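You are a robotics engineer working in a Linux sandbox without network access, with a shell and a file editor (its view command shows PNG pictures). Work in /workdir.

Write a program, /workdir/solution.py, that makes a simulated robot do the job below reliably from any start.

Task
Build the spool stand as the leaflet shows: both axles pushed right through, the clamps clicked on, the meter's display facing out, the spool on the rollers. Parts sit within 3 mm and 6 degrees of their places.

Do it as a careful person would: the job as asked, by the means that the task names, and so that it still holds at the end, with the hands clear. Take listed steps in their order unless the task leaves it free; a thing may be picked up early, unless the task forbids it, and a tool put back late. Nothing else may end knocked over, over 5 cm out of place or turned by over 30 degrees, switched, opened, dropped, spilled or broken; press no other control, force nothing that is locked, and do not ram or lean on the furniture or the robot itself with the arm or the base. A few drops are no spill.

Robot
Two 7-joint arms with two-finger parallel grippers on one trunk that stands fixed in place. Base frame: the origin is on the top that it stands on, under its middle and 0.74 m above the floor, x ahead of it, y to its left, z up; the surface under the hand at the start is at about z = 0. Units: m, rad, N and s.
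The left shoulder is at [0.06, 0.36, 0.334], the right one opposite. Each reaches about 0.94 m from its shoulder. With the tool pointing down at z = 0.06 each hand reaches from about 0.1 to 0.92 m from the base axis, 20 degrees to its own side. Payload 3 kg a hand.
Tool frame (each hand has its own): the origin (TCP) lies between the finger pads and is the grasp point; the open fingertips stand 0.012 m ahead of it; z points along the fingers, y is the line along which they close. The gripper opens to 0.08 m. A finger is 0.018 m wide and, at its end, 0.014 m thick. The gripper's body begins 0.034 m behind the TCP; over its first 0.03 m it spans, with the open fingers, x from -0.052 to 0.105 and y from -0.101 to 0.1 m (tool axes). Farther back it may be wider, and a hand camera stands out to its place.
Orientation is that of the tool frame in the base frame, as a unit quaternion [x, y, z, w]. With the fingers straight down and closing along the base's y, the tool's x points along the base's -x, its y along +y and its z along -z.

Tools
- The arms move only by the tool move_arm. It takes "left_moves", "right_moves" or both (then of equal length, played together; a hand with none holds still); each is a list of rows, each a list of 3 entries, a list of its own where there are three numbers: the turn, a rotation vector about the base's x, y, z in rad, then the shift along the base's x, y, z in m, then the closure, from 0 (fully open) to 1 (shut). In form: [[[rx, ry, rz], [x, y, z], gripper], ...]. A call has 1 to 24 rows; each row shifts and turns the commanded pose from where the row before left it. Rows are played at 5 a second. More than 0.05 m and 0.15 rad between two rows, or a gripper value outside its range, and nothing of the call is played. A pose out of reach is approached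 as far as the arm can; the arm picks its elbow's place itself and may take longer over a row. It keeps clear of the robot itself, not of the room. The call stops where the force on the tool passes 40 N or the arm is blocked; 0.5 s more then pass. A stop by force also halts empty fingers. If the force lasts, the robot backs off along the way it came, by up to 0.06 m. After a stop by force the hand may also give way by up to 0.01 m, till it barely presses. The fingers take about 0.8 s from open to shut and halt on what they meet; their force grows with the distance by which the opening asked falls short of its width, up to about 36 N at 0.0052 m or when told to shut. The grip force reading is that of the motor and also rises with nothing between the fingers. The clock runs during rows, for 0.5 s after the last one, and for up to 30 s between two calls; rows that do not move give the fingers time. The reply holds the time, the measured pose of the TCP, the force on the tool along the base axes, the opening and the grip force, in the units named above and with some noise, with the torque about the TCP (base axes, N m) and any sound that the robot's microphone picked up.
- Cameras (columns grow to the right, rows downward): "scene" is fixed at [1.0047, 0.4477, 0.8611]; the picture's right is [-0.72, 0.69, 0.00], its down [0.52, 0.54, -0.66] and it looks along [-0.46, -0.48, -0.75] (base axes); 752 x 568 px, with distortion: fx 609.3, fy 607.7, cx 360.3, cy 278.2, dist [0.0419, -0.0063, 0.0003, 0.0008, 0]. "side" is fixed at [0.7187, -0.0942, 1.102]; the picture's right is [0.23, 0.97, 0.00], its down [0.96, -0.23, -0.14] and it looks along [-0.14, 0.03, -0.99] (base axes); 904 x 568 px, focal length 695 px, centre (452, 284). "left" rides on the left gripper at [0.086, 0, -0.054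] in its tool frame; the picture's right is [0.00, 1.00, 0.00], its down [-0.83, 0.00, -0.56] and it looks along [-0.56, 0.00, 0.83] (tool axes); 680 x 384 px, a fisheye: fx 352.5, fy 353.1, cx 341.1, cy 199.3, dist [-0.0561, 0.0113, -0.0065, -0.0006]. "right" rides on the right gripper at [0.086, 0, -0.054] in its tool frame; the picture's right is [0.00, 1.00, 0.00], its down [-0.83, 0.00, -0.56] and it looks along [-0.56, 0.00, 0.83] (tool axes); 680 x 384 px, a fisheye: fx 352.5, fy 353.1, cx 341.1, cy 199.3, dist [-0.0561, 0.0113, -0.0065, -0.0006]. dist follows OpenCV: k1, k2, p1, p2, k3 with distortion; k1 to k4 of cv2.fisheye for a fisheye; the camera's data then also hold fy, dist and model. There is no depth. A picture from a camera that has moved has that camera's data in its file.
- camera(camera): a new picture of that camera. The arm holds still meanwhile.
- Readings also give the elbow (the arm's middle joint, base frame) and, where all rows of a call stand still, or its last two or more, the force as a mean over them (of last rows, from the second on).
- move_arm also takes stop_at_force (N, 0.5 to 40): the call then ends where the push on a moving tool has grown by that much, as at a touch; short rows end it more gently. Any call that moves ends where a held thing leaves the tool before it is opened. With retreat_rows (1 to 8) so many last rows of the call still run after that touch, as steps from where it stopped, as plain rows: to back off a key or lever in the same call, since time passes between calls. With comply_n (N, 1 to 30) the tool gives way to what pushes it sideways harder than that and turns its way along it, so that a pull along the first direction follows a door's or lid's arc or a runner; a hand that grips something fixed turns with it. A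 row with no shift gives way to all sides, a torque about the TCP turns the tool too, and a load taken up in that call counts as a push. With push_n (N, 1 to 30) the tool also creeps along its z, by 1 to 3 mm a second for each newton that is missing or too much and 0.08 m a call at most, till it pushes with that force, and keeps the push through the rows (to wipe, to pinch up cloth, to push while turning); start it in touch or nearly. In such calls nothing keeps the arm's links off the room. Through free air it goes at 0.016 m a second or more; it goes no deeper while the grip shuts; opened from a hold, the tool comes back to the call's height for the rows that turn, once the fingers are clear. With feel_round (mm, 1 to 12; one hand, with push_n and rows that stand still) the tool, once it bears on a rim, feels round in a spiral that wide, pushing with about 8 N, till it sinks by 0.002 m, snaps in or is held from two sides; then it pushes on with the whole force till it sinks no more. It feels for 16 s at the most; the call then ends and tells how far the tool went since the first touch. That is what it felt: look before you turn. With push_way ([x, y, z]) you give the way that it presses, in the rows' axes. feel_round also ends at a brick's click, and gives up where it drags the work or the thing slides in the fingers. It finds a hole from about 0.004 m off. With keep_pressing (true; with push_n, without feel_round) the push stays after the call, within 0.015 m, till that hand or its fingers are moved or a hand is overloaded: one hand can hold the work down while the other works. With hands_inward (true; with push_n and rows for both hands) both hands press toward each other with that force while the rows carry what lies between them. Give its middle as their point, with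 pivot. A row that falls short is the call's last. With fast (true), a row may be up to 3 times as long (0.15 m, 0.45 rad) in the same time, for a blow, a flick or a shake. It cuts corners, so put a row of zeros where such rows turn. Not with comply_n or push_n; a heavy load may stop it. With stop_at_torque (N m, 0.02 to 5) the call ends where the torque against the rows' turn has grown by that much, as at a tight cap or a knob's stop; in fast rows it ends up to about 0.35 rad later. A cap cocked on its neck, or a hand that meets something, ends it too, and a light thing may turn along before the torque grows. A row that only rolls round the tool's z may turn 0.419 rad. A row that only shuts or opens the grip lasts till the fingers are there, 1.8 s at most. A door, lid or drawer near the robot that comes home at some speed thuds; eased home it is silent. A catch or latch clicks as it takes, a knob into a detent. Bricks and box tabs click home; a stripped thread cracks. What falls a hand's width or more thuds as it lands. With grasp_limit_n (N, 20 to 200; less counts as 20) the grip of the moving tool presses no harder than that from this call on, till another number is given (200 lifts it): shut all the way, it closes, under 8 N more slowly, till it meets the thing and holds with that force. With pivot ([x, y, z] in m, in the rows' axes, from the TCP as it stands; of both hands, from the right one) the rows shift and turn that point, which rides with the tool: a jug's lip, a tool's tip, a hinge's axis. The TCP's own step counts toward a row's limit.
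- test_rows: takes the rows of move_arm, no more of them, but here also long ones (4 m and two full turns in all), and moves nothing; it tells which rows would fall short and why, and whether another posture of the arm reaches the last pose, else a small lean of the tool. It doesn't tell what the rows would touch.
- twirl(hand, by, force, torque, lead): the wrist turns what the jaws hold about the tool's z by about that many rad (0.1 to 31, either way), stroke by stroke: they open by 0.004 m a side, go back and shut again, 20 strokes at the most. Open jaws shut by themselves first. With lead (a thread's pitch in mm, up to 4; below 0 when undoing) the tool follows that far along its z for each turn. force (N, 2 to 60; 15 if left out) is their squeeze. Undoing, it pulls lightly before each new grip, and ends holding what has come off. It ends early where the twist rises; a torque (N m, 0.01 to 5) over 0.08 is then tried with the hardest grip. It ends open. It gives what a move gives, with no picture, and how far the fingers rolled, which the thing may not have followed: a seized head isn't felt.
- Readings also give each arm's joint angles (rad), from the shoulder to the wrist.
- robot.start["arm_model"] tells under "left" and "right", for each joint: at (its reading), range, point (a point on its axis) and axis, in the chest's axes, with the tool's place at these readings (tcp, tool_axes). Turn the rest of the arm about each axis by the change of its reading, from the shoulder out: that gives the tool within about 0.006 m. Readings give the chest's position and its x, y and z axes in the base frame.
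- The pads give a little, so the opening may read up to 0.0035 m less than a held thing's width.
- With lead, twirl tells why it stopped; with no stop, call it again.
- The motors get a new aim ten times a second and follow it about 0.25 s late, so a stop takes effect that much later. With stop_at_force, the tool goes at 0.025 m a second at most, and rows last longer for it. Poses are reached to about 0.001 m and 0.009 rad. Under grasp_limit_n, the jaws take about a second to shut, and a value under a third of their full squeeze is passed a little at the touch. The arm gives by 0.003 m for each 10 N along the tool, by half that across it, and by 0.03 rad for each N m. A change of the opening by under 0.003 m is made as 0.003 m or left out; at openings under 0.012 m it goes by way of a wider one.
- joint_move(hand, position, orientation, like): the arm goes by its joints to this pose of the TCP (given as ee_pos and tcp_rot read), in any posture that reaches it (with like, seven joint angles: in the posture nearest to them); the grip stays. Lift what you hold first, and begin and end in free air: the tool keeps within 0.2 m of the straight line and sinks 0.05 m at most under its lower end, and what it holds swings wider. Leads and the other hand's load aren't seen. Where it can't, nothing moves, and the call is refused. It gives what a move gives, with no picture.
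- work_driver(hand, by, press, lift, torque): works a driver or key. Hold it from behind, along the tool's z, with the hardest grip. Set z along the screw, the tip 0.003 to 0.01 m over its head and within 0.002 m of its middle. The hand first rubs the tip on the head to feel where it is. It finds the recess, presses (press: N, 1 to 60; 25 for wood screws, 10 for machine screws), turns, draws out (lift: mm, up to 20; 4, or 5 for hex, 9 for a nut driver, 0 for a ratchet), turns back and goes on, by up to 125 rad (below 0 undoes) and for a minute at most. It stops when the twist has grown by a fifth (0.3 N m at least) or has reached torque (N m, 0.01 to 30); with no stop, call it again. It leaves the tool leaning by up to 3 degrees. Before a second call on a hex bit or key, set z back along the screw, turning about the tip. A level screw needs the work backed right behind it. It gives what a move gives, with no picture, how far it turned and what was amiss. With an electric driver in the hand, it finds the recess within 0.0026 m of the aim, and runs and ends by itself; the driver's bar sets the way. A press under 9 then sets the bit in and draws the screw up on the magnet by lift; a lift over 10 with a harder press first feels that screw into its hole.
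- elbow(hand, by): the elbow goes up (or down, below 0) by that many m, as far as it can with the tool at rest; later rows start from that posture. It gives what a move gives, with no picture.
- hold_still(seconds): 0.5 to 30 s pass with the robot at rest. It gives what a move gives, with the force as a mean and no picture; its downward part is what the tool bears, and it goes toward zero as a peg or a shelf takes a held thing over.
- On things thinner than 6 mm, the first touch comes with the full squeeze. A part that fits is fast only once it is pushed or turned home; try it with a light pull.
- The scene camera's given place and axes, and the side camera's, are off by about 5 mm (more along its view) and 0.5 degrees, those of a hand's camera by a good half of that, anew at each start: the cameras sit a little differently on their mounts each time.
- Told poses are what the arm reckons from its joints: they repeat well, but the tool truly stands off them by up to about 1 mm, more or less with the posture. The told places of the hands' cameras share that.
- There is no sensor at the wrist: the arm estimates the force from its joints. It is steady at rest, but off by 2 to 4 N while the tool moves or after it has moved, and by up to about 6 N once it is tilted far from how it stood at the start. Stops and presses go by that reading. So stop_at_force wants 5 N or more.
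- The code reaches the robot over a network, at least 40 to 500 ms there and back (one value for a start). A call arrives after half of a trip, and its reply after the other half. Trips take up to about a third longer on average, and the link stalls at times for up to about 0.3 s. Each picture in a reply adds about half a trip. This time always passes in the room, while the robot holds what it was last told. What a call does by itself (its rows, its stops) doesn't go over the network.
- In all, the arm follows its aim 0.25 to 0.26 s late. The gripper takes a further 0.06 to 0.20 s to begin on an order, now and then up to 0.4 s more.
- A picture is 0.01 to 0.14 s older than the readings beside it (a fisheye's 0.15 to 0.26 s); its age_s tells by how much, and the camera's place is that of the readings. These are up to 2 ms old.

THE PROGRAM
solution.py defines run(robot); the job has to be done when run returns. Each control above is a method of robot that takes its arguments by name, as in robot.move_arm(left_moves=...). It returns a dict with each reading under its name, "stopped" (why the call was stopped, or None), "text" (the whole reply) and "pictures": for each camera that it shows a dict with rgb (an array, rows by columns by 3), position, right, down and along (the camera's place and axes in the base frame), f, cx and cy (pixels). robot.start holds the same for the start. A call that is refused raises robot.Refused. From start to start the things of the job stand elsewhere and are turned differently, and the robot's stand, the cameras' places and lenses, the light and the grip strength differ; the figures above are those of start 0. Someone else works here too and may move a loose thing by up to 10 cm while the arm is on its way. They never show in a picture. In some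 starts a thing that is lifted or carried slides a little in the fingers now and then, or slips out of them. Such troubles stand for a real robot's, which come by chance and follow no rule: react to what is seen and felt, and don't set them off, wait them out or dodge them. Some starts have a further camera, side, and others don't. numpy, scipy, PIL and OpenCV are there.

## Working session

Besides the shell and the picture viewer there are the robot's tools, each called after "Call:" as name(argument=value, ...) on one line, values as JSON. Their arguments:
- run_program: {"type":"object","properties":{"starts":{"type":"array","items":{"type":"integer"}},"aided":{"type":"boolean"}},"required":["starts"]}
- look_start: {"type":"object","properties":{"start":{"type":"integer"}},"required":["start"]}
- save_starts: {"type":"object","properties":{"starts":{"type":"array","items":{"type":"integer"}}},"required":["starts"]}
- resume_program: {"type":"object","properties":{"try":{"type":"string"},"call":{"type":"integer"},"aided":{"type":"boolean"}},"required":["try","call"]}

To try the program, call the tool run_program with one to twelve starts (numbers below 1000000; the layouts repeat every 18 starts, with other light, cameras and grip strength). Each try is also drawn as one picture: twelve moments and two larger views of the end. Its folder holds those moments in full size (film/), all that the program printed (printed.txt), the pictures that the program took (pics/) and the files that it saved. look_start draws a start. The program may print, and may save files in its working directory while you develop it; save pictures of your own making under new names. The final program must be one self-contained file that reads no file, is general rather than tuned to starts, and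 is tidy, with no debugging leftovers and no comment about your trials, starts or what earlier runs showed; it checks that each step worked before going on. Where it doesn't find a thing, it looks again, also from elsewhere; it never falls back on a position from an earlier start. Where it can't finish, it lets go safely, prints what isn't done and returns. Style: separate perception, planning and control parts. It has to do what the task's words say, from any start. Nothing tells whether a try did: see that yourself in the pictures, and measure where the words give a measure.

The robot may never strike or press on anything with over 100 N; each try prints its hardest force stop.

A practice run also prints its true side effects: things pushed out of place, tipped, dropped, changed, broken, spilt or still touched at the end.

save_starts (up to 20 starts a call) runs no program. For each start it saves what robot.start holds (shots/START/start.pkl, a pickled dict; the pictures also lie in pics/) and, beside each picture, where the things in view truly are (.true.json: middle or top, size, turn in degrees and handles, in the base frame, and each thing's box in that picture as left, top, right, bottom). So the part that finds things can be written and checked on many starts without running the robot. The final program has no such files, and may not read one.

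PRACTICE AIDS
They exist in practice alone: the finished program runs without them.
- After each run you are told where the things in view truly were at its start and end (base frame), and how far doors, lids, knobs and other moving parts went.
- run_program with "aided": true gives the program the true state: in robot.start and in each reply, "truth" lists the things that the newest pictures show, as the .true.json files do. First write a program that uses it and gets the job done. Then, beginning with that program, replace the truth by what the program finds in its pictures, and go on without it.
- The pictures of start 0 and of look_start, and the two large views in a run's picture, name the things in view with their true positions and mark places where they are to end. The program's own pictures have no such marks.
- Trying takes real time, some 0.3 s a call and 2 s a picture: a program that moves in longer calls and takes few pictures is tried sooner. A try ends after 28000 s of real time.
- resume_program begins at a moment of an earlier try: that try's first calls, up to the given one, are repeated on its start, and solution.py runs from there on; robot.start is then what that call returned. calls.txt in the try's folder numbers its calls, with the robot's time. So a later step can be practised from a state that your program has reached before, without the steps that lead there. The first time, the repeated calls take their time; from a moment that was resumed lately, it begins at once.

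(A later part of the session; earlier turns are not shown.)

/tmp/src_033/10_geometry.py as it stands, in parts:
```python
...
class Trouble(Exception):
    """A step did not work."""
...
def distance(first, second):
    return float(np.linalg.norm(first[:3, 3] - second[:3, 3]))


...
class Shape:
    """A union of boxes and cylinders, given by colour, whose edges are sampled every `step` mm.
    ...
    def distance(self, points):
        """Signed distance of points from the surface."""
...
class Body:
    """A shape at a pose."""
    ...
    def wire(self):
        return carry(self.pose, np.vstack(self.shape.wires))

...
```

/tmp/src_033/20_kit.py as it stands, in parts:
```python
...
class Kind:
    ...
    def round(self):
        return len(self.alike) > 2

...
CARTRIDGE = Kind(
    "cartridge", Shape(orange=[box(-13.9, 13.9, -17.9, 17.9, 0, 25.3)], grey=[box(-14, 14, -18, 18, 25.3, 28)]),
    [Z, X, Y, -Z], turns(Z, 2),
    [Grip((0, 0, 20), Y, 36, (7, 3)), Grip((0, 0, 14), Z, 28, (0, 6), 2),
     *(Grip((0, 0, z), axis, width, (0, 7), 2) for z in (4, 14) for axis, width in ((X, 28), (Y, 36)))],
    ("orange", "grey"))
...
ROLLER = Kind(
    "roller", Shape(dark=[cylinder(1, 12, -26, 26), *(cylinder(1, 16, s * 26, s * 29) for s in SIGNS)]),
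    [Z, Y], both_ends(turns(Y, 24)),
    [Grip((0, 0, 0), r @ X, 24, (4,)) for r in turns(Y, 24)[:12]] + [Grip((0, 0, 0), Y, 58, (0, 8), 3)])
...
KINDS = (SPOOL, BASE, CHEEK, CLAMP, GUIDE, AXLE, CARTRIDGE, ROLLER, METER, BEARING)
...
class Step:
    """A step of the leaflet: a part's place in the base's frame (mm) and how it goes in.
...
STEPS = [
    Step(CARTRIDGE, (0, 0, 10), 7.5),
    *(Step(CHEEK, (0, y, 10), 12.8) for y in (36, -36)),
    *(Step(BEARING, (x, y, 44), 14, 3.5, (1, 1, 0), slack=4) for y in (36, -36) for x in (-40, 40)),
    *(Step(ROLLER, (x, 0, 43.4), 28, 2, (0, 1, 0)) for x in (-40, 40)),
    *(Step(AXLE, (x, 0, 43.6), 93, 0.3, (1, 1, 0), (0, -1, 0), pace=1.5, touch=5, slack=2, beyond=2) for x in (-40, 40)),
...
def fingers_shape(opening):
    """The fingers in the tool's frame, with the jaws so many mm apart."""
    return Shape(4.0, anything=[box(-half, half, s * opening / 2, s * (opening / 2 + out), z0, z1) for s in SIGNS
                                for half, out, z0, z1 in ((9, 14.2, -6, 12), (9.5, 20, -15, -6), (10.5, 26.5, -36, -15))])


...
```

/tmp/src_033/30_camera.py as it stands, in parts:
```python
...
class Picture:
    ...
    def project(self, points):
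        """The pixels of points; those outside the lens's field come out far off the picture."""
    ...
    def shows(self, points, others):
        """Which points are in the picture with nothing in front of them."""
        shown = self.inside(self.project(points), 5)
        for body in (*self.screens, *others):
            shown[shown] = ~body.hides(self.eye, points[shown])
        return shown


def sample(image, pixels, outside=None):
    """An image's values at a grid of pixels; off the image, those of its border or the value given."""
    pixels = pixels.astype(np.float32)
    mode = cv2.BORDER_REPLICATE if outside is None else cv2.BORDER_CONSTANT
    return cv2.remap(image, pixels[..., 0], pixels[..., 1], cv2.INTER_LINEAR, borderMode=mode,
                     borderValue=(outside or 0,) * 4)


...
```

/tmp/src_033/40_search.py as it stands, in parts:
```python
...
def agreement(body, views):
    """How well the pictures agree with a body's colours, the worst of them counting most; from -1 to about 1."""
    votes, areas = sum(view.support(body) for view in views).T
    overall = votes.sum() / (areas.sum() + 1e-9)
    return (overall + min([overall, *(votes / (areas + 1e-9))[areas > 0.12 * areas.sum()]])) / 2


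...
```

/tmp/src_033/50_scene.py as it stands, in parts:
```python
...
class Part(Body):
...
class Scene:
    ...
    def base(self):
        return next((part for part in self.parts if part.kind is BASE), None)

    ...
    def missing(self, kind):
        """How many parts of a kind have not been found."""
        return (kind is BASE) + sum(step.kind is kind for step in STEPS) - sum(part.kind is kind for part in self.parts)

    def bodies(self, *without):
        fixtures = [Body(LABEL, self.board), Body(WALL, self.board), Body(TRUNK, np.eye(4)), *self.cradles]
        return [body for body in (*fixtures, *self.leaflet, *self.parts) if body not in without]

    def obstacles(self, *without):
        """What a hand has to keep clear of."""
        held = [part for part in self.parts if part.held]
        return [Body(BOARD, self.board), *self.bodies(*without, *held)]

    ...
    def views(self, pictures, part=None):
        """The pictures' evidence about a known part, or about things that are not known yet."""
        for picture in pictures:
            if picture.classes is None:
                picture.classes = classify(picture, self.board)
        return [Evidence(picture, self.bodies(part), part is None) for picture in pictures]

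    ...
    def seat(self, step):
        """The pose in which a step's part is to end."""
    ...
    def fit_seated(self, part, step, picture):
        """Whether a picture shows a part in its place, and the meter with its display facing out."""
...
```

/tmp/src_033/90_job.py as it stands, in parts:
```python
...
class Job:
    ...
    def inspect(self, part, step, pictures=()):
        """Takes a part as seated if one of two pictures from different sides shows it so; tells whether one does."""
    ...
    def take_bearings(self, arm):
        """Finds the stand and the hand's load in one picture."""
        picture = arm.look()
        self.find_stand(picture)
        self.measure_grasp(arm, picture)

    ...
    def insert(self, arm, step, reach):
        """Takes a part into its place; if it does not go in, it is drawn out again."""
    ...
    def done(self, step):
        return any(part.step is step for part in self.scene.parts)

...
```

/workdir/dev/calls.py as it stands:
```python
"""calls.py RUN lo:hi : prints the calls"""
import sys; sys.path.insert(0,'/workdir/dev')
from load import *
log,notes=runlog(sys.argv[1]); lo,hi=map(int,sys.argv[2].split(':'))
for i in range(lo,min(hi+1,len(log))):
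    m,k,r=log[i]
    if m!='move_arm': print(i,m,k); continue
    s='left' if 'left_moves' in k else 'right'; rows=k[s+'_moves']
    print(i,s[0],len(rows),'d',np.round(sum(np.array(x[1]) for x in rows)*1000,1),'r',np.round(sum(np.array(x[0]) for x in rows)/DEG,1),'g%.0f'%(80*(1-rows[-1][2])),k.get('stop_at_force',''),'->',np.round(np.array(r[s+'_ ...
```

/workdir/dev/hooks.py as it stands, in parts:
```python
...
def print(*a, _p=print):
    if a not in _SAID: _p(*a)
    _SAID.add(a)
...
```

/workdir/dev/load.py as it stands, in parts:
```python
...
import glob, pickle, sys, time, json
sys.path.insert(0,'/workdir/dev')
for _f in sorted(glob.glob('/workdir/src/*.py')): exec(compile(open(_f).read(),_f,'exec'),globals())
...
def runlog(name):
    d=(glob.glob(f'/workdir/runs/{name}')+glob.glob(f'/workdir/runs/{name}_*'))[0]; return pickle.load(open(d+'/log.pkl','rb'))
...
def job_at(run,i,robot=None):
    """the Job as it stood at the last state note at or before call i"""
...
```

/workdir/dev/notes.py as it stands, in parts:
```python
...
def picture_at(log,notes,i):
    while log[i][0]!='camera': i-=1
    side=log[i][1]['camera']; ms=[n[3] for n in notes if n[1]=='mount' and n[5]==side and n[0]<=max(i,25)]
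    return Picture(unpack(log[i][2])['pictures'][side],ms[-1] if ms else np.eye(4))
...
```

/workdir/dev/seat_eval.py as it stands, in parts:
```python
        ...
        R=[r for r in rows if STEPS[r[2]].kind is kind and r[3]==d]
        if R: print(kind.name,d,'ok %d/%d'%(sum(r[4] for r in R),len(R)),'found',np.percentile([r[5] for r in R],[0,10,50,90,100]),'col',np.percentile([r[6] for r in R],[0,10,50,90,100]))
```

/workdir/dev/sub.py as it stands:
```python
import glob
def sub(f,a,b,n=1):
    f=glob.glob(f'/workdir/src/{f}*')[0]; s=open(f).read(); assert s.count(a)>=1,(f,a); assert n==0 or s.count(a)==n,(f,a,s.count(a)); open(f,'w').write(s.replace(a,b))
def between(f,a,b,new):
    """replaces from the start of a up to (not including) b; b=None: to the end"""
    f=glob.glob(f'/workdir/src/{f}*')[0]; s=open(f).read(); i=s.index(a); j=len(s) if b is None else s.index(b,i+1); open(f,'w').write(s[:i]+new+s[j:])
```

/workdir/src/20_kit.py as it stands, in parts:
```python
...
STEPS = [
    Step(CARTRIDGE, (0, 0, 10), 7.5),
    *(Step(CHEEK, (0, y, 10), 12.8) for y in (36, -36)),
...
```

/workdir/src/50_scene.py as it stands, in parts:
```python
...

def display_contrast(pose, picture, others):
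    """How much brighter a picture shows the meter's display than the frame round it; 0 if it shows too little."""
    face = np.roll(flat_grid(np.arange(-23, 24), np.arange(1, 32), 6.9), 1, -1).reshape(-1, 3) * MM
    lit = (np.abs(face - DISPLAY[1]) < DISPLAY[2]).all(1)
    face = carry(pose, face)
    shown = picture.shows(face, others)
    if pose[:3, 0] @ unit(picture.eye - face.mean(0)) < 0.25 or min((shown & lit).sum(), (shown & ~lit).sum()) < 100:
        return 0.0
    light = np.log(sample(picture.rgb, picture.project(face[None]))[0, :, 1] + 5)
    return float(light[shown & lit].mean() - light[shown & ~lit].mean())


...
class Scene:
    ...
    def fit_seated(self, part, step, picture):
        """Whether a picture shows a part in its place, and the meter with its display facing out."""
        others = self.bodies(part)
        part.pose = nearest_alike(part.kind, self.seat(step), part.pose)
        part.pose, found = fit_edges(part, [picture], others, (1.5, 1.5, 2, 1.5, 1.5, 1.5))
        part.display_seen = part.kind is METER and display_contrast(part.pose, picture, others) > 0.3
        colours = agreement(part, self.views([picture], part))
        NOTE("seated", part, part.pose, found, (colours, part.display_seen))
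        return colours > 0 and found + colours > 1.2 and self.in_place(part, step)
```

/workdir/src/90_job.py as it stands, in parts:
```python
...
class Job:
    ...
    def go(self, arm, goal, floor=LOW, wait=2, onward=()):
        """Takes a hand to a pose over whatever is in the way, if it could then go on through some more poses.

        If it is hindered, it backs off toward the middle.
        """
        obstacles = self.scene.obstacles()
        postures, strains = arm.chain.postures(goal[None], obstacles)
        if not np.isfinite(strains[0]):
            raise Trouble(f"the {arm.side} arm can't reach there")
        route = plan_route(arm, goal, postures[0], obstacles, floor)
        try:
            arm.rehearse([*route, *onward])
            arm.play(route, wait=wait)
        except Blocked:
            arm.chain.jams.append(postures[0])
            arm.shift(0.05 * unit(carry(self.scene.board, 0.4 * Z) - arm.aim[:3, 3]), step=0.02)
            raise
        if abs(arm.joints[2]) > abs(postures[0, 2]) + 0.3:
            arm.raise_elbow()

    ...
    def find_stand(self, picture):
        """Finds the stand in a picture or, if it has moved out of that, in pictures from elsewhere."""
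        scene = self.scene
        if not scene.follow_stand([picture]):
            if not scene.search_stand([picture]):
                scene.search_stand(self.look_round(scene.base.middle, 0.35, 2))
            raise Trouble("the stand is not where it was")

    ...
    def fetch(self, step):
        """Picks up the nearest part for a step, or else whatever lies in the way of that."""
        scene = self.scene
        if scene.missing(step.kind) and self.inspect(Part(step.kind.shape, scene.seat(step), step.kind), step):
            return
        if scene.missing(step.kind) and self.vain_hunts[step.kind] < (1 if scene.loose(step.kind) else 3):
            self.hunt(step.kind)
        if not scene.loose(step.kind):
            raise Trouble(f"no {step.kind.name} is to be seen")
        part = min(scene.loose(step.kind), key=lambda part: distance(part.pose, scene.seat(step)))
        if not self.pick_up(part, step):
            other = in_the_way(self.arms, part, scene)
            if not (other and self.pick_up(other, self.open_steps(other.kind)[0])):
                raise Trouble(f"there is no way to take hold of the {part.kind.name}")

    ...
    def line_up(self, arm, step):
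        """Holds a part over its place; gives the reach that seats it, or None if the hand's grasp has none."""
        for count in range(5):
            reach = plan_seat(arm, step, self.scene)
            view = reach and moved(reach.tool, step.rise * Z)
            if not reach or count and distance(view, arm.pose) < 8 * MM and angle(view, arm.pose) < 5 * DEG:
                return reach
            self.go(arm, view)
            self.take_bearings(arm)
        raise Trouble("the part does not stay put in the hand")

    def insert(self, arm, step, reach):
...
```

```bash
cd /workdir; export OMP_NUM_THREADS=1; cat > /tmp/se2.py <<'E'
import sys; sys.path.insert(0,'/workdir/dev')
from load import *
import load
from notes import picture_at
rows=[]
def N(what,part,pose,a,b):
    if what=='seated': rec.update(found=a,col=b[0])
load.NOTE=N
BARE={k:Shape(grey=[s for g in k.shape.by_colour.values() for s in g]) for k in KINDS}
for name in sys.argv[1:]:
    name=name.split('/')[-1]; log,notes=runlog(name)
    for n in notes:
        if n[1]!='seated': continue
        i=n[0]; job,step=job_at(name,i); s=job.scene
        if not job.done(step): continue
        k=STEPS.index(step)
        if k not in (0,6,7,8,13,14,15) : continue
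        p=picture_at(log,notes,i); side=log[i][1]['camera']; a=job.arms[side=='right']
        p.screens=[Body(fingers_shape(round(a.width)),a.pose)]
        for j in (k,k+1):
            if not 0<=j<16 or j not in (0,7,8,14,15): continue
            st=STEPS[j]; old=next((q for q in s.parts if q.step is st),None)
            part=old or Part(st.kind.shape,s.seat(st),st.kind); keep=part.pose; part.display_seen=True
            rec={}; ok=s.fit_seated(part,st,p); bare=agreement(Body(BARE[st.kind],part.pose),s.views([p],part)); part.pose=keep
            rows.append((name,i,j,j-k,bool(ok),rec.get('found'),rec.get('col'),bare))
for kind in dict.fromkeys(st.kind for st in STEPS):
    for d in (0,1):
        R=[r for r in rows if STEPS[r[2]].kind is kind and r[3]==d]
        if R: print(kind.name,d,'ok %d/%d'%(sum(r[4] for r in R),len(R)),'found',np.percentile([r[5] for r in R],[0,50,100]),'col',np.percentile([r[6] for r in R],[0,50,100]),'col-bare',np.percentile([r[6]-r[7] for r in R],[0,10,50,90,100]))
E
time python /tmp/se2.py runs/033_* runs/030_*
```

```text
cartridge 0 ok 24/24 found [0.81 0.95 1.  ] col [0.38 0.62 0.83] col-bare [-0.14  0.13  0.19  0.25  0.3 ]
roller 0 ok 44/44 found [0.67 0.84 0.92] col [0.54 0.85 0.96] col-bare [0.02 0.41 0.46 0.52 0.54]
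roller 1 ok 0/46 found [0.34 0.43 0.58] col [0.29 0.39 0.45] col-bare [-0.13 -0.11 -0.    0.07  0.1 ]
meter 0 ok 13/22 found [0.75 0.89 0.98] col [0.85 0.98 1.04] col-bare [0.16 0.5  0.74 1.08 1.36]
meter 1 ok 0/22 found [0.4  0.44 0.46] col [-0.3  -0.2  -0.13] col-bare [0.25 0.26 0.3  0.32 0.33]
spool 0 ok 20/20 found [0.79 0.87 0.91] col [0.69 0.78 0.84] col-bare [1.32 1.38 1.41 1.43 1.45]
spool 1 ok 0/22 found [0.   0.4  0.64] col [-1.   -0.84  0.  ] col-bare [-1.31 -1.26 -0.96  0.    0.  ]
real	0m46.439s
user	0m45.556s
sys	0m0.810s
```

```bash
cd /workdir; export OMP_NUM_THREADS=1; cat > /tmp/se2.py <<'E'
import sys; sys.path.insert(0,'/workdir/dev')
from load import *
import load
from notes import picture_at
rows=[]
def brightness(body, picture, others):
    points = body.wire
    pixels = picture.project(points[picture.shows(points, others)])
    return np.median(sample(picture.rgb, pixels[None])[0,:,1]) if len(pixels) else 0
for name in sys.argv[1:]:
    name=name.split('/')[-1]; log,notes=runlog(name)
    for n in notes:
        if n[1]!='seated': continue
        i=n[0]; job,step=job_at(name,i); s=job.scene
        if not job.done(step): continue
        k=STEPS.index(step)
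        if k not in (6,7,8) : continue
        p=picture_at(log,notes,i); side=log[i][1]['camera']; a=job.arms[side=='right']
        p.screens=[Body(fingers_shape(round(a.width)),a.pose)]
        for j in (k,k+1):
            if j not in (7,8): continue
            st=STEPS[j]; old=next((q for q in s.parts if q.step is st),None)
            part=old or Part(st.kind.shape,s.seat(st),st.kind)
            rows.append((name,i,j,j-k,brightness(part,p,s.bodies(part))/brightness(s.base,p,s.bodies(s.base))))
for d in (0,1):
    R=sorted([r for r in rows if r[3]==d],key=lambda r:r[4]); print(d,np.percentile([r[4] for r in R],[0,10,50,90,100]),R[:2],R[-2:])
E
time python /tmp/se2.py runs/033_* runs/030_*
```

```text
0 [0.32 0.35 0.39 0.44 0.75] [('033_start70', 255, 8, 0, np.float32(0.31574944)), ('033_start62', 255, 8, 0, np.float32(0.31806287))] [('030_start51', 279, 8, 0, np.float32(0.48358366)), ('033_start71', 316, 8, 0, np.float32(0.7481973))]
1 [0.74 0.77 0.95 1.22 1.28] [('033_start61', 263, 7, 1, np.float32(0.74178475)), ('033_start70', 205, 7, 1, np.float32(0.75109017))] [('033_start65', 231, 8, 1, np.float32(1.2352124)), ('030_start58', 222, 8, 1, np.float32(1.2823278))]
real	0m22.833s
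user	0m22.365s
sys	0m0.378s
```

```bash
cd /workdir; export OMP_NUM_THREADS=1; cat > /tmp/e.py <<'E'
import sys; sys.path.insert(0,'/workdir/dev')
from sub import *
sub('50','''def display_contrast(''','''def brightness(body, picture, others):
    """The median brightness of as much of a body as a picture shows."""
    pixels = picture.project(body.wire[picture.shows(body.wire, others)])
    return np.median(sample(picture.rgb, pixels[None])) if len(pixels) else np.nan


def display_contrast(''')
sub('50','''        """Whether a picture shows a part in its place, and the meter with its display facing out."""''',
'''        """Whether a picture shows a part in its place: the meter with its display out, a roller darker than the base."""''')
sub('50','''        return colours > 0 and found + colours > 1.2''','''        if part.kind is ROLLER and brightness(part, picture, others) > 0.6 * brightness(self.base, picture, self.seated):
            return False
        return colours > 0 and found + colours > 1.2''')
sub('20','Step(CARTRIDGE, (0, 0, 10), 7.5),','Step(CARTRIDGE, (0, 0, 10), 7.5, shows_from=(X, -X)),')
sub('90','''        scene = self.scene
        if scene.missing(step.kind) and self.inspect(Part(step.kind.shape, scene.seat(step), step.kind), step):
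            return
''','''        scene, seat = self.scene, self.scene.seat(step)
        may_sit = self.vain_hunts[step.kind] or any(distance(part.pose, seat) < 0.08 for part in scene.lost[-1:])
        if scene.missing(step.kind) and may_sit and self.inspect(Part(step.kind.shape, seat, step.kind), step):
            return
''')
sub('90','key=lambda part: distance(part.pose, scene.seat(step)))','key=lambda part: distance(part.pose, seat))')
sub('90','''        obstacles = self.scene.obstacles()
        postures, strains = arm.chain.postures(goal[None], obstacles)
''','''        arm.aim, obstacles = arm.pose, self.scene.obstacles()
        postures, strains = arm.chain.postures(goal[None], obstacles)
''')
sub('90','''            self.take_bearings(arm)
        raise Trouble("the part does not stay put in the hand")''','''            self.take_bearings(arm)
        arm.misses += 1
        raise Trouble(f"the {step.kind.name} does not stay put in the hand")''')
E
python /tmp/e.py; python dev/story.py 033_start70 14 2>&1 | cut -c1-220 | head -40;  python dev/story.py 033_start70 11 12 2>&1 | cut -c1-220 | head -40
```

```text
   403 confirm meter 0.49 0.77 T[298 359   7] y139 t90 e[12.9 -0.1  0. ]
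   406 confirm meter 0.42 0.90 T[298 359   7] y139 t90 e[10.4 -0.6 -0. ]
   406 trouble the meter is not where it was
   413 seated meter 0.65  T[298 359   7] y139 t90 e[ 193.6 -305.2   21.2]
   416 seated meter 0.54  T[298 359   7] y139 t90 e[ 196.5 -306.2   22.1]
   443 found meter 0.60  T[298 359   7] y139 t90 e[ 0.  -1.5 -0.4]
   451 confirm meter 0.92 0.66 T[298 359   7] y139 t90 e[ 1.1 -0.6 -0. ]
   457 confirm meter 0.91 0.89 T[298 359   7] y139 t90 e[-0.1 -0.9  0. ]
   464 grip l Y48 spot(0, 0, 3) pose[ -9.   0.   8.   0. 120.   0.]
   468 held meter 0.00  T[ 529 -112  211] y0 t40 e[ 0.9 -0.3  0.6]
   478 trouble the right arm was stopped in row 11 (right hand): the arm was blocked; the commanded pose is now the measured one
   483 held meter 3.00  T[ 587 -168  120] y0 t19 e[-0.9 -0.5  0.4]
   483 held meter 0.00  T[ 587 -168  120] y0 t19 e[-0.9 -0.5  0.4]
   483 trouble the meter has slid in the hand
   494 confirm meter 0.92 0.95 T[231 103  15] y45 t90 e[ 0.7 -1.3 -0. ]
   498 confirm meter 0.89 0.94 T[231 103  15] y45 t90 e[ 0.8 -0.4  0.1]
   503 grip l Y48 spot(0, 0, 3) pose[-10.   0.   9.   0. 120.   0.]
   506 held meter 3.00  T[ 588 -164  120] y0 t21 e[ 1.  -1.4 -0.5]
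   506 held meter 0.00  T[ 588 -164  120] y0 t21 e[ 1.  -1.4 -0.5]
   506 trouble the meter has slid in the hand
   519 confirm meter 1.00 0.83 T[234  50  15] y30 t90 e[ 1.1 -0.5 -0.1]
   519 trouble the right arm can't reach there
   522 confirm meter 0.96 0.97 T[234  50  15] y30 t90 e[ 0.8  1.  -0. ]
   525 confirm meter 0.78 0.99 T[234  50  15] y30 t90 e[ 0.3  0.2 -0. ]
   530 grip r Z32 spot(0, 10, 16) pose[-6. 10. 16. 69. 69. 69.]
   535 held meter 0.00  T[ 591 -164  119] y180 t24 e[-0.3  1.   0.5]
   539 hand meter 1.00  T[ 591 -164  119] y180 t24 e[ 0.4 -1.2  0.3]
   547 grip l Y48 spot(0, 0, 22) pose[   3.    0.   25.   -0. -135.   -0.]
   550 held meter 0.00  T[491  51  56] y135 t2 e[ 0.7  0.7 -0.2]
   556 push 0.6 [1.2 2.7 1.3]
   557 held meter 0.00  T[490  51  35] y135 t2 e[0.2 0.1 0.8]
   557 misfit [1.8 0.4 0.5]
   560 seated meter 0.96  T[490  51  34] y135 t0 e[0.6 0.  0.3]
   560 misfit [0.5 0.8 1. ]
   565 seated meter 0.95  T[490  51  34] y135 t0 e[ 0.6  0.6 -0.3]
   565 misfit [0.1 0.4 0.6]
   308 confirm clamp 0.97 0.41 T[ 592 -317   22] y135 t0 e[ 2.4 -0.7 -0.2]
   311 confirm clamp 1.00 1.00 T[ 592 -317   22] y135 t0 e[ 0.3 -0.3 -0.1]
   316 grip r Y12 spot(0, 0, 22) pose[ -0.   0.  27.   0. 180.   0.]
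   319 held clamp 1.00  T[407  18  84] y135 t1 e[ 0.2 -0.2 -0.3]
   322 push 6.6 [0.7 0.  0.1]
   326 push 2.0 [ 1.  -0.7  3.7]
   327 held clamp 0.00  T[406  18  63] y135 t1 e[ 0.1 -0.6 -0. ]
   327 misfit [4.9 1.2 0.2]
   328 click 0
   331 trouble the clamp did not go in
   334 held clamp 1.00  T[404  17  84] y135 t3 e[ 0.  -0.4 -0.8]
   337 push -0.2 [ 2.1 -0.7  2. ]
   338 held clamp 0.00  T[406  18  61] y135 t1 e[-1.  -0.5 -0.6]
   338 misfit [2.4 0.6 0.2]
   339 click 1
   343 seated clamp 0.97  T[406  19  58] y135 t0 e[-0.5 -1.3  0.6]
   343 misfit [0.4 0.2 0.6]
   347 confirm clamp 0.96 1.00 T[ 636 -361   22] y135 t0 e[-0.9  0.1 -0.1]
   350 confirm clamp 0.97 1.00 T[ 636 -361   22] y135 t0 e[ 0.1 -0.4 -0.1]
   356 grip r Y12 spot(0, 0, 22) pose[  0.   0.  26.   0. 180.   0.]
   359 held clamp 0.00  T[458 -33  85] y135 t1 e[-0.4 -0.3 -0.1]
   366 push 0.7 [ 2.7 -0.4  1.2]
   367 held clamp 0.00  T[458 -34  61] y135 t1 e[-0.3  0.  -0.5]
   367 misfit [2.5 0.4 0.3]
   368 click 2
   372 seated clamp 0.99  T[457 -33  58] y135 t0 e[-0.1 -0.2 -0.1]
   372 misfit [0.2 1.2 0.3]
```

```bash
cd /workdir; export OMP_NUM_THREADS=1; python dev/calls.py 033_start70 464:486 2>&1 | grep -v "test_rows" | cut -c1-200; python - <<'E'
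import sys; sys.path.insert(0,'/workdir/dev')
from load import *
log,notes=runlog('033_start70')
for i in (476,477,478): print(i,log[i][0],log[i][2]['text'][:1100].replace('\n',' | '))
E
```

```text
464 l 3 d [ 0.  0. 20.] r [0. 0. 0.] g0  -> [293.4 351.8  36.2] F [0.3, 1.7, -0.3] w47.3  
466 l 24 d [ 230.3 -458.9  165.4] r [-82.3 -97.8 -49.6] g0  -> [ 524.3 -107.7  201.3] F [0.6, 2.7, 2.6] w47.3  
467 l 1 d [0 0 0] r [0. 0. 0.] g0  -> [ 524.3 -107.5  201. ] F [0.7, 2.6, 2.7] w47.3  
468 camera {'camera': 'left'}
470 r 24 d [ 52.5  86.9 -94. ] r [ 53.5  71.1 -90.7] g42  -> [ 533.9 -315.8  236.5] F [2.4, 0.8, -1.8] w42.4  
471 r 3 d [  4.4   7.2 -17.1] r [ 6.8  5.5 -5.7] g42  -> [ 538.1 -307.9  220.1] F [2.2, 1.1, 1.5] w42.4  
472 elbow {'hand': 'right', 'by': 0.3}
473 r 6 d [-1.  75.  -1.8] r [0. 0. 0.] g42  -> [ 537.5 -233.4  217.4] F [1.6, 1.0, -2.7] w42.4  
474 camera {'camera': 'right'}
475 r 3 d [  1.  -75.    1.8] r [0. 0. 0.] g42  -> [ 538.6 -308.8  219. ] F [2.4, 3.0, -0.8] w42.4  
477 r 23 d [-56.9 -94.1 111.1] r [-62.8 -83.6  88.5] g42  -> [ 515.8 -345.2  272.3] F [1.4, 0.2, -1.5] w42.4 stopped in row 11 (right hand): the arm  
478 r 3 d [-13.4  44.8  17.7] r [0. 0. 0.] g42  -> [ 502.4 -300.5  289.8] F [2.0, -0.1, -2.0] w42.4  
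480 r 22 d [-22.4 -99.6  40. ] r [-47.3 -56.1  49.6] g42  -> [ 480.1 -399.4  330.1] F [1.6, 0.8, -0.1] w42.4  
482 l 9 d [ 61.4 -49.7 -86.4] r [ 38.1 -15.2 -16.9] g0  -> [ 585.8 -156.9  115.1] F [0.6, 1.9, 2.3] w47.3  
483 camera {'camera': 'left'}
485 l 21 d [-354.8  261.1  -55.7] r [96.7 30.2 -1.4] g0  -> [230.8 104.   59.4] F [1.7, -0.1, -0.1] w47.3  
486 elbow {'hand': 'left', 'by': 0.3}
476 test_rows every row is in reach
477 move_arm time: 823.0 | left_ee_pos: [0.524, -0.1075, 0.201] | left_tcp_rot: [0.369, 0.613, -0.603, 0.354] | left_force: [1.2, 3.4, 2.8] | left_torque: [0.16, 0.4, -0.08] | left_grip_width: 0.0473 | left_grip_force: 29.8 | left_joint angles: [0.44, 0.524, 0.12, 2.068, 2.0, 1.234, -2.175] | left_elbow: [0.2632, 0.2539, 0.5672] | right_ee_pos: [0.5158, -0.3452, 0.2723] | right_tcp_rot: [0.498, 0.716, 0.28, -0.401] | right_force: [1.4, 0.2, -1.5] | right_torque: [0.15, -0.17, 0.02] | right_grip_width: 0.0424 | right_grip_force: 0.1 | right_joint angles: [-0.026, 0.166, -0.272, 2.131, 0.78, 1.634, 0.62] | right_elbow: [0.19, -0.3861, 0.633] | right joints allow a turn about the tool's z of: [1.396, -4.189] | the right wrist leant on something, up to 19 N | chest position: [-0.0002, -0.0001, 0.334] | chest axes: [[1.0, 0.0, 0.0], [0.0, 1.0, 0.0], [0.0, 0.0, 1.0]] | stops so far: 1 | stopped in row 11 (right hand): the arm was blocked; the commanded pose is now the measured one
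478 move_arm time: 824.2 | left_ee_pos: [0.5241, -0.1074, 0.2009] | left_tcp_rot: [0.369, 0.612, -0.604, 0.353] | left_force: [0.9, 3.6, 2.7] | left_torque: [0.15, 0.41, -0.05] | left_grip_width: 0.0473 | left_grip_force: 29.5 | left_joint angles: [0.44, 0.524, 0.12, 2.068, 2.0, 1.236, -2.175] | left_elbow: [0.2632, 0.2539, 0.5672] | right_ee_pos: [0.5024, -0.3005, 0.2898] | right_tcp_rot: [0.499, 0.716, 0.28, -0.4] | right_force: [2.0, -0.1, -2.0] | right_torque: [0.21, -0.13, 0.03] | right_grip_width: 0.0424 | right_grip_force: 0.0 | right_joint angles: [0.021, 0.068, -0.232, 2.215, 0.815, 1.583, 0.688] | right_elbow: [0.1621, -0.377, 0.6439] | right joints allow a turn about the tool's z of: [1.396, -4.189] | chest position: [-0.0002, -0.0001, 0.334] | chest axes: [[1.0, 0.0, 0.0], [0.0, 1.0, 0.0], [0.0, 0.0, 1.0]] | stops so far: 1
```

```bash
cd /workdir; cat src/60_kinematics.py; python dev/story.py 033_start60 9 10 14 2>&1 | cut -c1-160 | head -70
```

```text
# ---------------------------------------------------------------------------------------------
# Planning: the arm's postures
# ---------------------------------------------------------------------------------------------

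class Chain:
    """An arm's kinematics, for many postures at once."""
    ELBOW_SWINGS = (0.0, -0.45, 0.45, -0.9, 0.9)
    TIGHTEST_WRIST = -0.2
    # How thick the arm is at four points from the elbow to the wrist, and at its flange.
    RADII = (0.08, 0.08, 0.11, 0.128, 0.08)

    def __init__(self, model, chest):
        self.rest = np.array(model["at"])
        self.low, self.high = np.array(model["range"]).T
        self.low[5] = max(self.low[5], self.TIGHTEST_WRIST)
        self.jams = []
        self.points, self.axes = carry(chest, model["point"]), np.array(model["axis"]) @ chest[:3, :3].T
        self.tool = chest @ make_pose(model["tcp"], Rotation.from_matrix(model["tool_axes"]).as_matrix().T)

    def forward(self, postures):
        """The joints' points and axes, and the tool's poses."""
        poses, points, axes = np.tile(np.eye(4), (len(postures), 1, 1)), [], []
        for point, axis, change in zip(self.points, self.axes, (postures - self.rest).T):
            points.append(poses[:, :3, :3] @ point + poses[:, :3, 3])
            axes.append(poses[:, :3, :3] @ axis)
            link = np.tile(np.eye(4), (len(postures), 1, 1))
            link[:, :3, :3] = turn(np.outer(change, unit(axis)))
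            link[:, :3, 3] = point - link[:, :3, :3] @ point
            poses = poses @ link
        return np.stack(points, 1), np.stack(axes, 1), poses @ self.tool

    def solve(self, goals, third):
        """Postures that reach poses with the third joint held, and whether they do."""
        postures = np.tile([0, 0.3, 0, 2.0, 0, 1.0, 0], (len(goals), 1))
        postures[:, 2] = third
        wanted, have = (poses[:, :3, 3] - self.points[0] for poses in (goals, self.forward(postures)[2]))
        postures[:, 0] = np.arctan2(np.cross(have, wanted) @ self.axes[0], (have * wanted)[:, :2].sum(1))
        free = [0, 1, 3, 4, 5]
        for _ in range(16):
            points, axes, poses = self.forward(postures)
            tip, along = poses[:, None, :3, 3], poses[:, None, :3, 2]
            miss = np.hstack([goals[:, :3, 3] - tip[:, 0], 0.3 * (goals[:, :3, 2] - along[:, 0])])
            slopes = np.dstack([np.cross(axes, tip - points), 0.3 * np.cross(axes, along)])[:, free]
            step = np.linalg.solve(slopes @ slopes.transpose(0, 2, 1) + 1e-3 * np.eye(5), slopes @ miss[..., None])
            postures[:, free] += step[..., 0] / np.maximum(1, 2 * np.abs(step).max(1))
            postures = np.clip(postures, self.low, self.high)
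        have, wanted = poses[:, :3, 0], goals[:, :3, 0]
        roll = np.arctan2((np.cross(have, wanted) * axes[:, 6]).sum(1), (have * wanted).sum(1))
        middle = (self.low[6] + self.high[6]) / 2
        postures[:, 6] = middle + (roll - middle + np.pi) % (2 * np.pi) - np.pi
        return postures, np.linalg.norm(miss, axis=1) < 2 * MM

    def postures(self, goals, obstacles):
        """The easiest posture for each pose, and its strain; that is infinite where there is none."""
        count = len(self.ELBOW_SWINGS)
        postures, reached = self.solve(np.repeat(goals, count, 0), np.tile(self.ELBOW_SWINGS, len(goals)))
        room = np.minimum(postures - self.low, self.high - postures)
        strain = (2 * np.exp(-room / 0.15).sum(1) + 4 * np.exp(-room[:, 6] / 0.3) + postures[:, 2] ** 2
                  + 0.15 * postures[:, 4] ** 2 + 3 * np.exp(-(postures[:, 3] - 0.5) / 0.2))
        strain += sum(5 * np.exp(-np.linalg.norm(postures - jam, axis=1) / 0.6) for jam in self.jams)
        points, _, tools = self.forward(postures)
        strain += 12 * np.maximum(-tools[:, 1, 3] * np.sign(self.points[0, 1]) - 0.15, 0)
        links = np.stack([points[:, 3] + share * (points[:, 4] - points[:, 3]) for share in (0, 0.35, 0.7, 1)]
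                         + [points[:, 6]], 1).reshape(-1, 3)
        tall = [body for body in obstacles if body.corners[:, 2].max() > 0.04]
        gaps = np.min([links[:, 2], *(body.shape.distance(carry(invert(body.pose), links)) for body in tall)], 0)
        gaps = (gaps.reshape(len(postures), -1) - self.RADII).min(1)
        strain += 2 * np.exp(-gaps / 0.015)
        strain = np.where(reached & (room.min(1) > 0.08) & (gaps > 0), strain, np.inf).reshape(-1, count)
        return postures.reshape(-1, count, 7)[np.arange(len(goals)), strain.argmin(1)], strain.min(1)
   278 confirm axle 0.86 0.79 T[534 221  21] y0 t90 e[ 1.4  1.4 -0.1]
   282 confirm axle 0.86 1.04 T[534 221  21] y0 t90 e[-0.3  2.5 -0.2]
   288 grip r X18 spot(0, 53.5, 0) pose[  -0.   52.    5. -119.  119.   16.]
   292 held axle 0.00  T[460  -9  90] y1 t90 e[-0.7  1.9 -0.1]
   299 push 91.9 [-1.   0.   1.8]
   306 push 91.6 [-1.1  1.   1.2]
   310 push 91.8 [-0.8  1.1  1.9]
   315 push 91.8 [-0.4 -0.4  0.2]
   319 push 91.6 [ 0.4 -1.  -0.7]
   321 trouble the axle did not go in
   325 held axle 1.00  T[460  -7  87] y18 t86 e[-0.2  2.6  0.6]
   325 held axle 0.00  T[460  -7  87] y18 t86 e[-0.2  2.6  0.6]
   332 push -0.6 [-1.   1.5  2.5]
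   333 held axle 0.00  T[460  -8  52] y-1 t90 e[-0.5  2.   0. ]
   333 misfit [0.1 0.3 0.3]
   336 seated axle 1.00  T[460  -6  51] y0 t90 e[-0.1  0.8  0.6]
   336 misfit [0.8 0.2 0.2]
   341 confirm axle 0.76 0.78 T[594 221  21] y0 t90 e[ 1.1  0.2 -0.1]
   344 confirm axle 0.85 1.07 T[594 221  21] y0 t90 e[ 0.5  2.6 -0.2]
   349 grip l X18 spot(0, 53.5, 0) pose[   0.   54.    3. -127.  127.    0.]
   352 held axle 0.00  T[542  -6  90] y1 t90 e[-0.3  2.9  0.2]
   358 push -0.6 [-0.6  0.5 -1.1]
   359 held axle 0.00  T[540  -8  52] y1 t90 e[ 0.2  2.4 -0.3]
   359 misfit [0.  0.6 0. ]
   362 seated axle 0.93  T[540  -6  51] y0 t90 e[0.3 2.  0.9]
   362 misfit [1.8 0.2 1.5]
   443 confirm meter 0.75 0.89 T[500 460  16] y-58 t0 e[-3.5 -0.7 -0.1]
   447 confirm meter 0.82 0.34 T[500 460  16] y-58 t0 e[ 0.2 -0.2  0. ]
   451 confirm meter 0.92 0.29 T[500 460  16] y-58 t0 e[-2.8 -0.9  0.1]
   456 grip l Y48 spot(0, 0, 22) pose[ -1.   0.  26.   0. 180.   0.]
   460 held meter 4.00  T[579 -11  51] y90 t0 e[4.7 0.4 0.1]
   460 held meter 0.00  T[579 -11  51] y90 t0 e[4.6 0.4 0.2]
   474 confirm meter 0.55 0.58 T[446 140  15] y-30 t90 e[-6.5 -5.7  9. ]
   477 confirm meter 0.48 0.20 T[446 140  15] y-30 t90 e[-4.2 -6.1  9. ]
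   483 trouble the right hand missed the meter
   491 confirm meter 0.42 0.28 T[456 135  15] y-28 t90 e[-9.5  8.   9. ]
   491 trouble the meter is not where it was
   495 seated meter 0.49  T[456 135  15] y-28 t90 e[ 128.4 -144.8   14.7]
   498 seated meter 0.38  T[456 135  15] y-28 t90 e[ 127.6 -143.5   17.5]
   523 found meter 0.53  T[456 135  15] y-28 t90 e[-0.   0.4  1.9]
   530 confirm meter 0.95 0.82 T[456 135  15] y-28 t90 e[ 0.  -0.9  0.1]
   536 confirm meter 0.88 0.28 T[456 135  15] y-28 t90 e[-0.2  1.5  0.1]
   541 grip r Y48 spot(0, 0, 3) pose[  11.    0.    3.  127.   -0. -127.]
   544 held meter 1.00  T[ 500 -154  158] y0 t60 e[ 0.7 -0.6  1.1]
   544 trouble the meter has slid in the hand
   547 held meter 0.00  T[ 502 -151  158] y0 t60 e[-0.1 -1.5  1. ]
   551 hand meter 0.57  T[ 501 -151  158] y0 t60 e[ 0.5 -0.2  1.6]
   562 grip l Y48 spot(0, 0, 17) pose[   0.    0.   28.   -0. -180.   -0.]
   566 held meter 1.00  T[581 -11  50] y89 t1 e[2.  0.1 0.8]
   566 held meter 0.00  T[581 -11  50] y89 t1 e[2.2 0.1 0.6]
   572 push 0.7 [ 4.9  0.1 -0.7]
   573 held meter 0.00  T[583 -10  35] y90 t1 e[2.5 0.6 0.8]
   573 misfit [0.7 1.9 0.1]
   576 seated meter 0.88  T[583 -10  34] y90 t0 e[0.9 0.1 0.7]
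   576 misfit [-0.2  0.1  1.6]
   581 seated meter 0.83  T[583 -10  34] y90 t0 e[-0.   1.1  1.3]
   581 misfit [0.5 0.6 1. ]
```

```bash
cd /workdir; export OMP_NUM_THREADS=1; python - <<'E'
import sys; sys.path.insert(0,'/workdir/dev')
from load import *
import os,re
for d in sorted(glob.glob('runs/02[5-9]_*')+glob.glob('runs/03*')):
    name=os.path.basename(d)
    try: log,notes=runlog(name)
    except Exception as e: continue
    for i,c in enumerate(log):
        for l in c[2].get('text','').split('\n'):
            if 'leant' in l or 'blocked' in l or 'struck' in l or 'touch' in l and 'as much' not in l: print(name,i,l[:120])
E
python dev/notes.py 033_start60 456:476 load held confirm | cut -c1-150; python dev/notes.py 033_start60 -p 451,460,474,477
```

```text
026_start34 440 the right forearm leant on something, up to 63 N
026_start34 440 stopped in row 3 (right hand): the arm was blocked; the commanded pose is now the measured one
026_start34 441 the right forearm leant on something, up to 30 N
026_start34 441 stopped in row 2 (right hand): the arm was blocked; the commanded pose is now the measured one
026_start34 442 the right forearm leant on something, up to 26 N
026_start34 442 stopped in row 2 (right hand): the arm was blocked (forearm on something outside); the commanded pose is now the measure
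026_start34 443 the right forearm leant on something, up to 38 N
026_start34 443 stopped in row 2 (right hand): the arm was blocked; the commanded pose is now the measured one
026_start34 444 the right forearm leant on something, up to 31 N
026_start34 444 stopped in row 2 (right hand): the arm was blocked; the commanded pose is now the measured one
026_start34 445 the right forearm leant on something, up to 27 N
026_start34 446 the right forearm leant on something, up to 8 N
027_start43 892 the right forearm leant on something, up to 34 N
027_start43 892 stopped in row 19 (right hand): the arm was blocked (forearm on something outside); the commanded pose is now the measur
027_start43 893 the right forearm leant on something, up to 40 N
027_start43 893 stopped in row 3 (right hand): the arm was blocked (forearm on something outside); the commanded pose is now the measure
027_start43 894 the right forearm leant on something, up to 24 N
027_start43 894 stopped in row 14 (right hand): the arm was blocked (forearm on something outside); the commanded pose is now the measur
027_start43 903 the right forearm leant on something, up to 23 N
027_start43 903 stopped in row 2 (right hand): the arm was blocked (forearm on something outside); the commanded pose is now the measure
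027_start43 905 the right forearm leant on something, up to 44 N
027_start43 905 stopped in row 11 (right hand): the arm was blocked (forearm on something outside); the commanded pose is now the measur
027_start43 914 the right forearm leant on something, up to 100 N
027_start43 914 stopped in row 18 (right hand): the arm was blocked (forearm on something outside); the commanded pose is now the measur
027_start43 916 the right forearm leant on something, up to 32 N
027_start43 916 stopped in row 14 (right hand): the arm was blocked (forearm on something outside); the commanded pose is now the measur
027_start43 925 the right forearm leant on something, up to 21 N
027_start43 925 stopped in row 2 (right hand): the arm was blocked (forearm on something outside); the commanded pose is now the measure
027_start43 927 the right forearm leant on something, up to 39 N
027_start43 927 stopped in row 11 (right hand): the arm was blocked (forearm on something outside); the commanded pose is now the measur
027_start43 936 the right forearm leant on something, up to 136 N
027_start43 936 stopped in row 1 (right hand): the arm was blocked (forearm on something outside); the commanded pose is now the measure
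027_start48 329 the right forearm leant on something, up to 28 N
027_start48 329 stopped in row 5 (right hand): the arm was blocked (forearm on something outside); the commanded pose is now the measure
027_start48 446 the right forearm leant on something, up to 17 N
027_start48 446 stopped in row 18 (right hand): the arm was blocked (forearm on something outside); the commanded pose is now the measur
027_start48 447 the right forearm leant on something, up to 14 N
028_start38 283 the right forearm leant on something, up to 34 N
028_start38 283 stopped in row 7 (right hand): the arm was blocked (forearm on something outside); the commanded pose is now the measure
028_start38 730 the right forearm leant on something, up to 19 N
028_start38 730 stopped in row 23 (right hand): the arm was blocked (forearm on something outside); the commanded pose is now the measur
028_start38 2770 the right forearm leant on something, up to 35 N
028_start38 2770 stopped in row 12 (right hand): the arm was blocked (forearm on something outside); the commanded pose is now the measur
028_start38 2771 the right forearm leant on something, up to 15 N
028_start38 3833 the right forearm leant on something, up to 40 N
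028_start38 3833 stopped in row 22 (right hand): the arm was blocked (forearm on something outside); the commanded pose is now the measur
028_start38 3991 the right forearm leant on something, up to 43 N
028_start38 3991 stopped in row 21 (right hand): the arm was blocked (forearm on something outside); the commanded pose is now the measur
028_start38 4305 the right forearm leant on something, up to 33 N
028_start38 4305 stopped in row 15 (right hand): the arm was blocked (forearm on something outside); the commanded pose is now the measur
028_start39 1203 the right forearm leant on something, up to 16 N
028_start39 1203 stopped in row 24 (right hand): the arm was blocked (forearm on something outside); the commanded pose is now the measur
028_start39 1204 the right forearm leant on something, up to 9 N
028_start39 1257 the right forearm leant on something, up to 28 N
028_start39 1257 stopped in row 7 (right hand): the arm was blocked (forearm on something outside); the commanded pose is now the measure
028_start39 1258 the right forearm leant on something, up to 14 N
028_start39 1364 the right forearm leant on something, up to 32 N
028_start39 1364 stopped in row 12 (right hand): the arm was blocked (forearm on something outside); the commanded pose is now the measur
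030_start52 563 the right upper arm leant on something, up to 34 N
030_start52 563 stopped in row 1 (right hand): the arm was blocked (upper arm on something outside); the commanded pose is now the measu
030_start52 565 the right upper arm leant on something, up to 42 N
030_start52 565 stopped in row 2 (right hand): the arm was blocked (upper arm on something outside); the commanded pose is now the measu
030_start52 566 the right upper arm leant on something, up to 35 N
030_start52 567 the right upper arm leant on something, up to 33 N
030_start52 568 the right upper arm leant on something, up to 33 N
030_start56 179 the right forearm leant on something, up to 34 N
030_start56 179 stopped in row 20 (right hand): the arm was blocked (forearm on something outside); the commanded pose is now the measur
030_start56 180 the right forearm leant on something, up to 12 N
030_start56 200 the right forearm leant on something, up to 62 N
030_start56 200 stopped in row 7 (right hand): the arm was blocked; the commanded pose is now the measured one
033_start62 313 the right wrist leant on something, up to 12 N
033_start62 314 the right wrist leant on something, up to 17 N
033_start62 317 the right wrist leant on something, up to 13 N
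033_start68 311 the right wrist leant on something, up to 5 N
033_start70 477 the right wrist leant on something, up to 19 N
033_start70 477 stopped in row 11 (right hand): the arm was blocked; the commanded pose is now the measured one
033_start71 375 the right wrist leant on something, up to 9 N
033_start71 376 the right wrist leant on something, up to 12 N
033_start71 379 the right wrist leant on something, up to 8 N
460 load meter  0.71 1.00 err [2.6 0.6 0.3]
460 load meter  0.72 1.00 err [2.4 0.4 0.4]
460 load meter  0.74 1.00 err [2.5 0.6 0.4]
460 load meter  0.77 1.00 err [2.2 0.5 0.6]
460 load meter  0.93 1.00 err [4.7 0.4 0.1]
460 held meter  4 [582.6 -10.4  34.6   0.    0.   -0.3] err [4.7 0.4 0.1]
460 load meter  0.93 1.00 err [4.6 0.4 0.2]
460 load meter  0.93 1.00 err [4.6 0.4 0.2]
460 load meter  0.93 1.00 err [4.6 0.4 0.2]
460 load meter  0.93 1.00 err [4.6 0.4 0.2]
460 load meter  0.93 1.00 err [4.6 0.4 0.2]
460 held meter  0 [575.9 -10.7  37.1  -0.2  28.9  -0. ] err [4.6 0.4 0.2]
474 confirm meter  0.55 (0.58 True) err [-6.5 -5.7  9. ]
```

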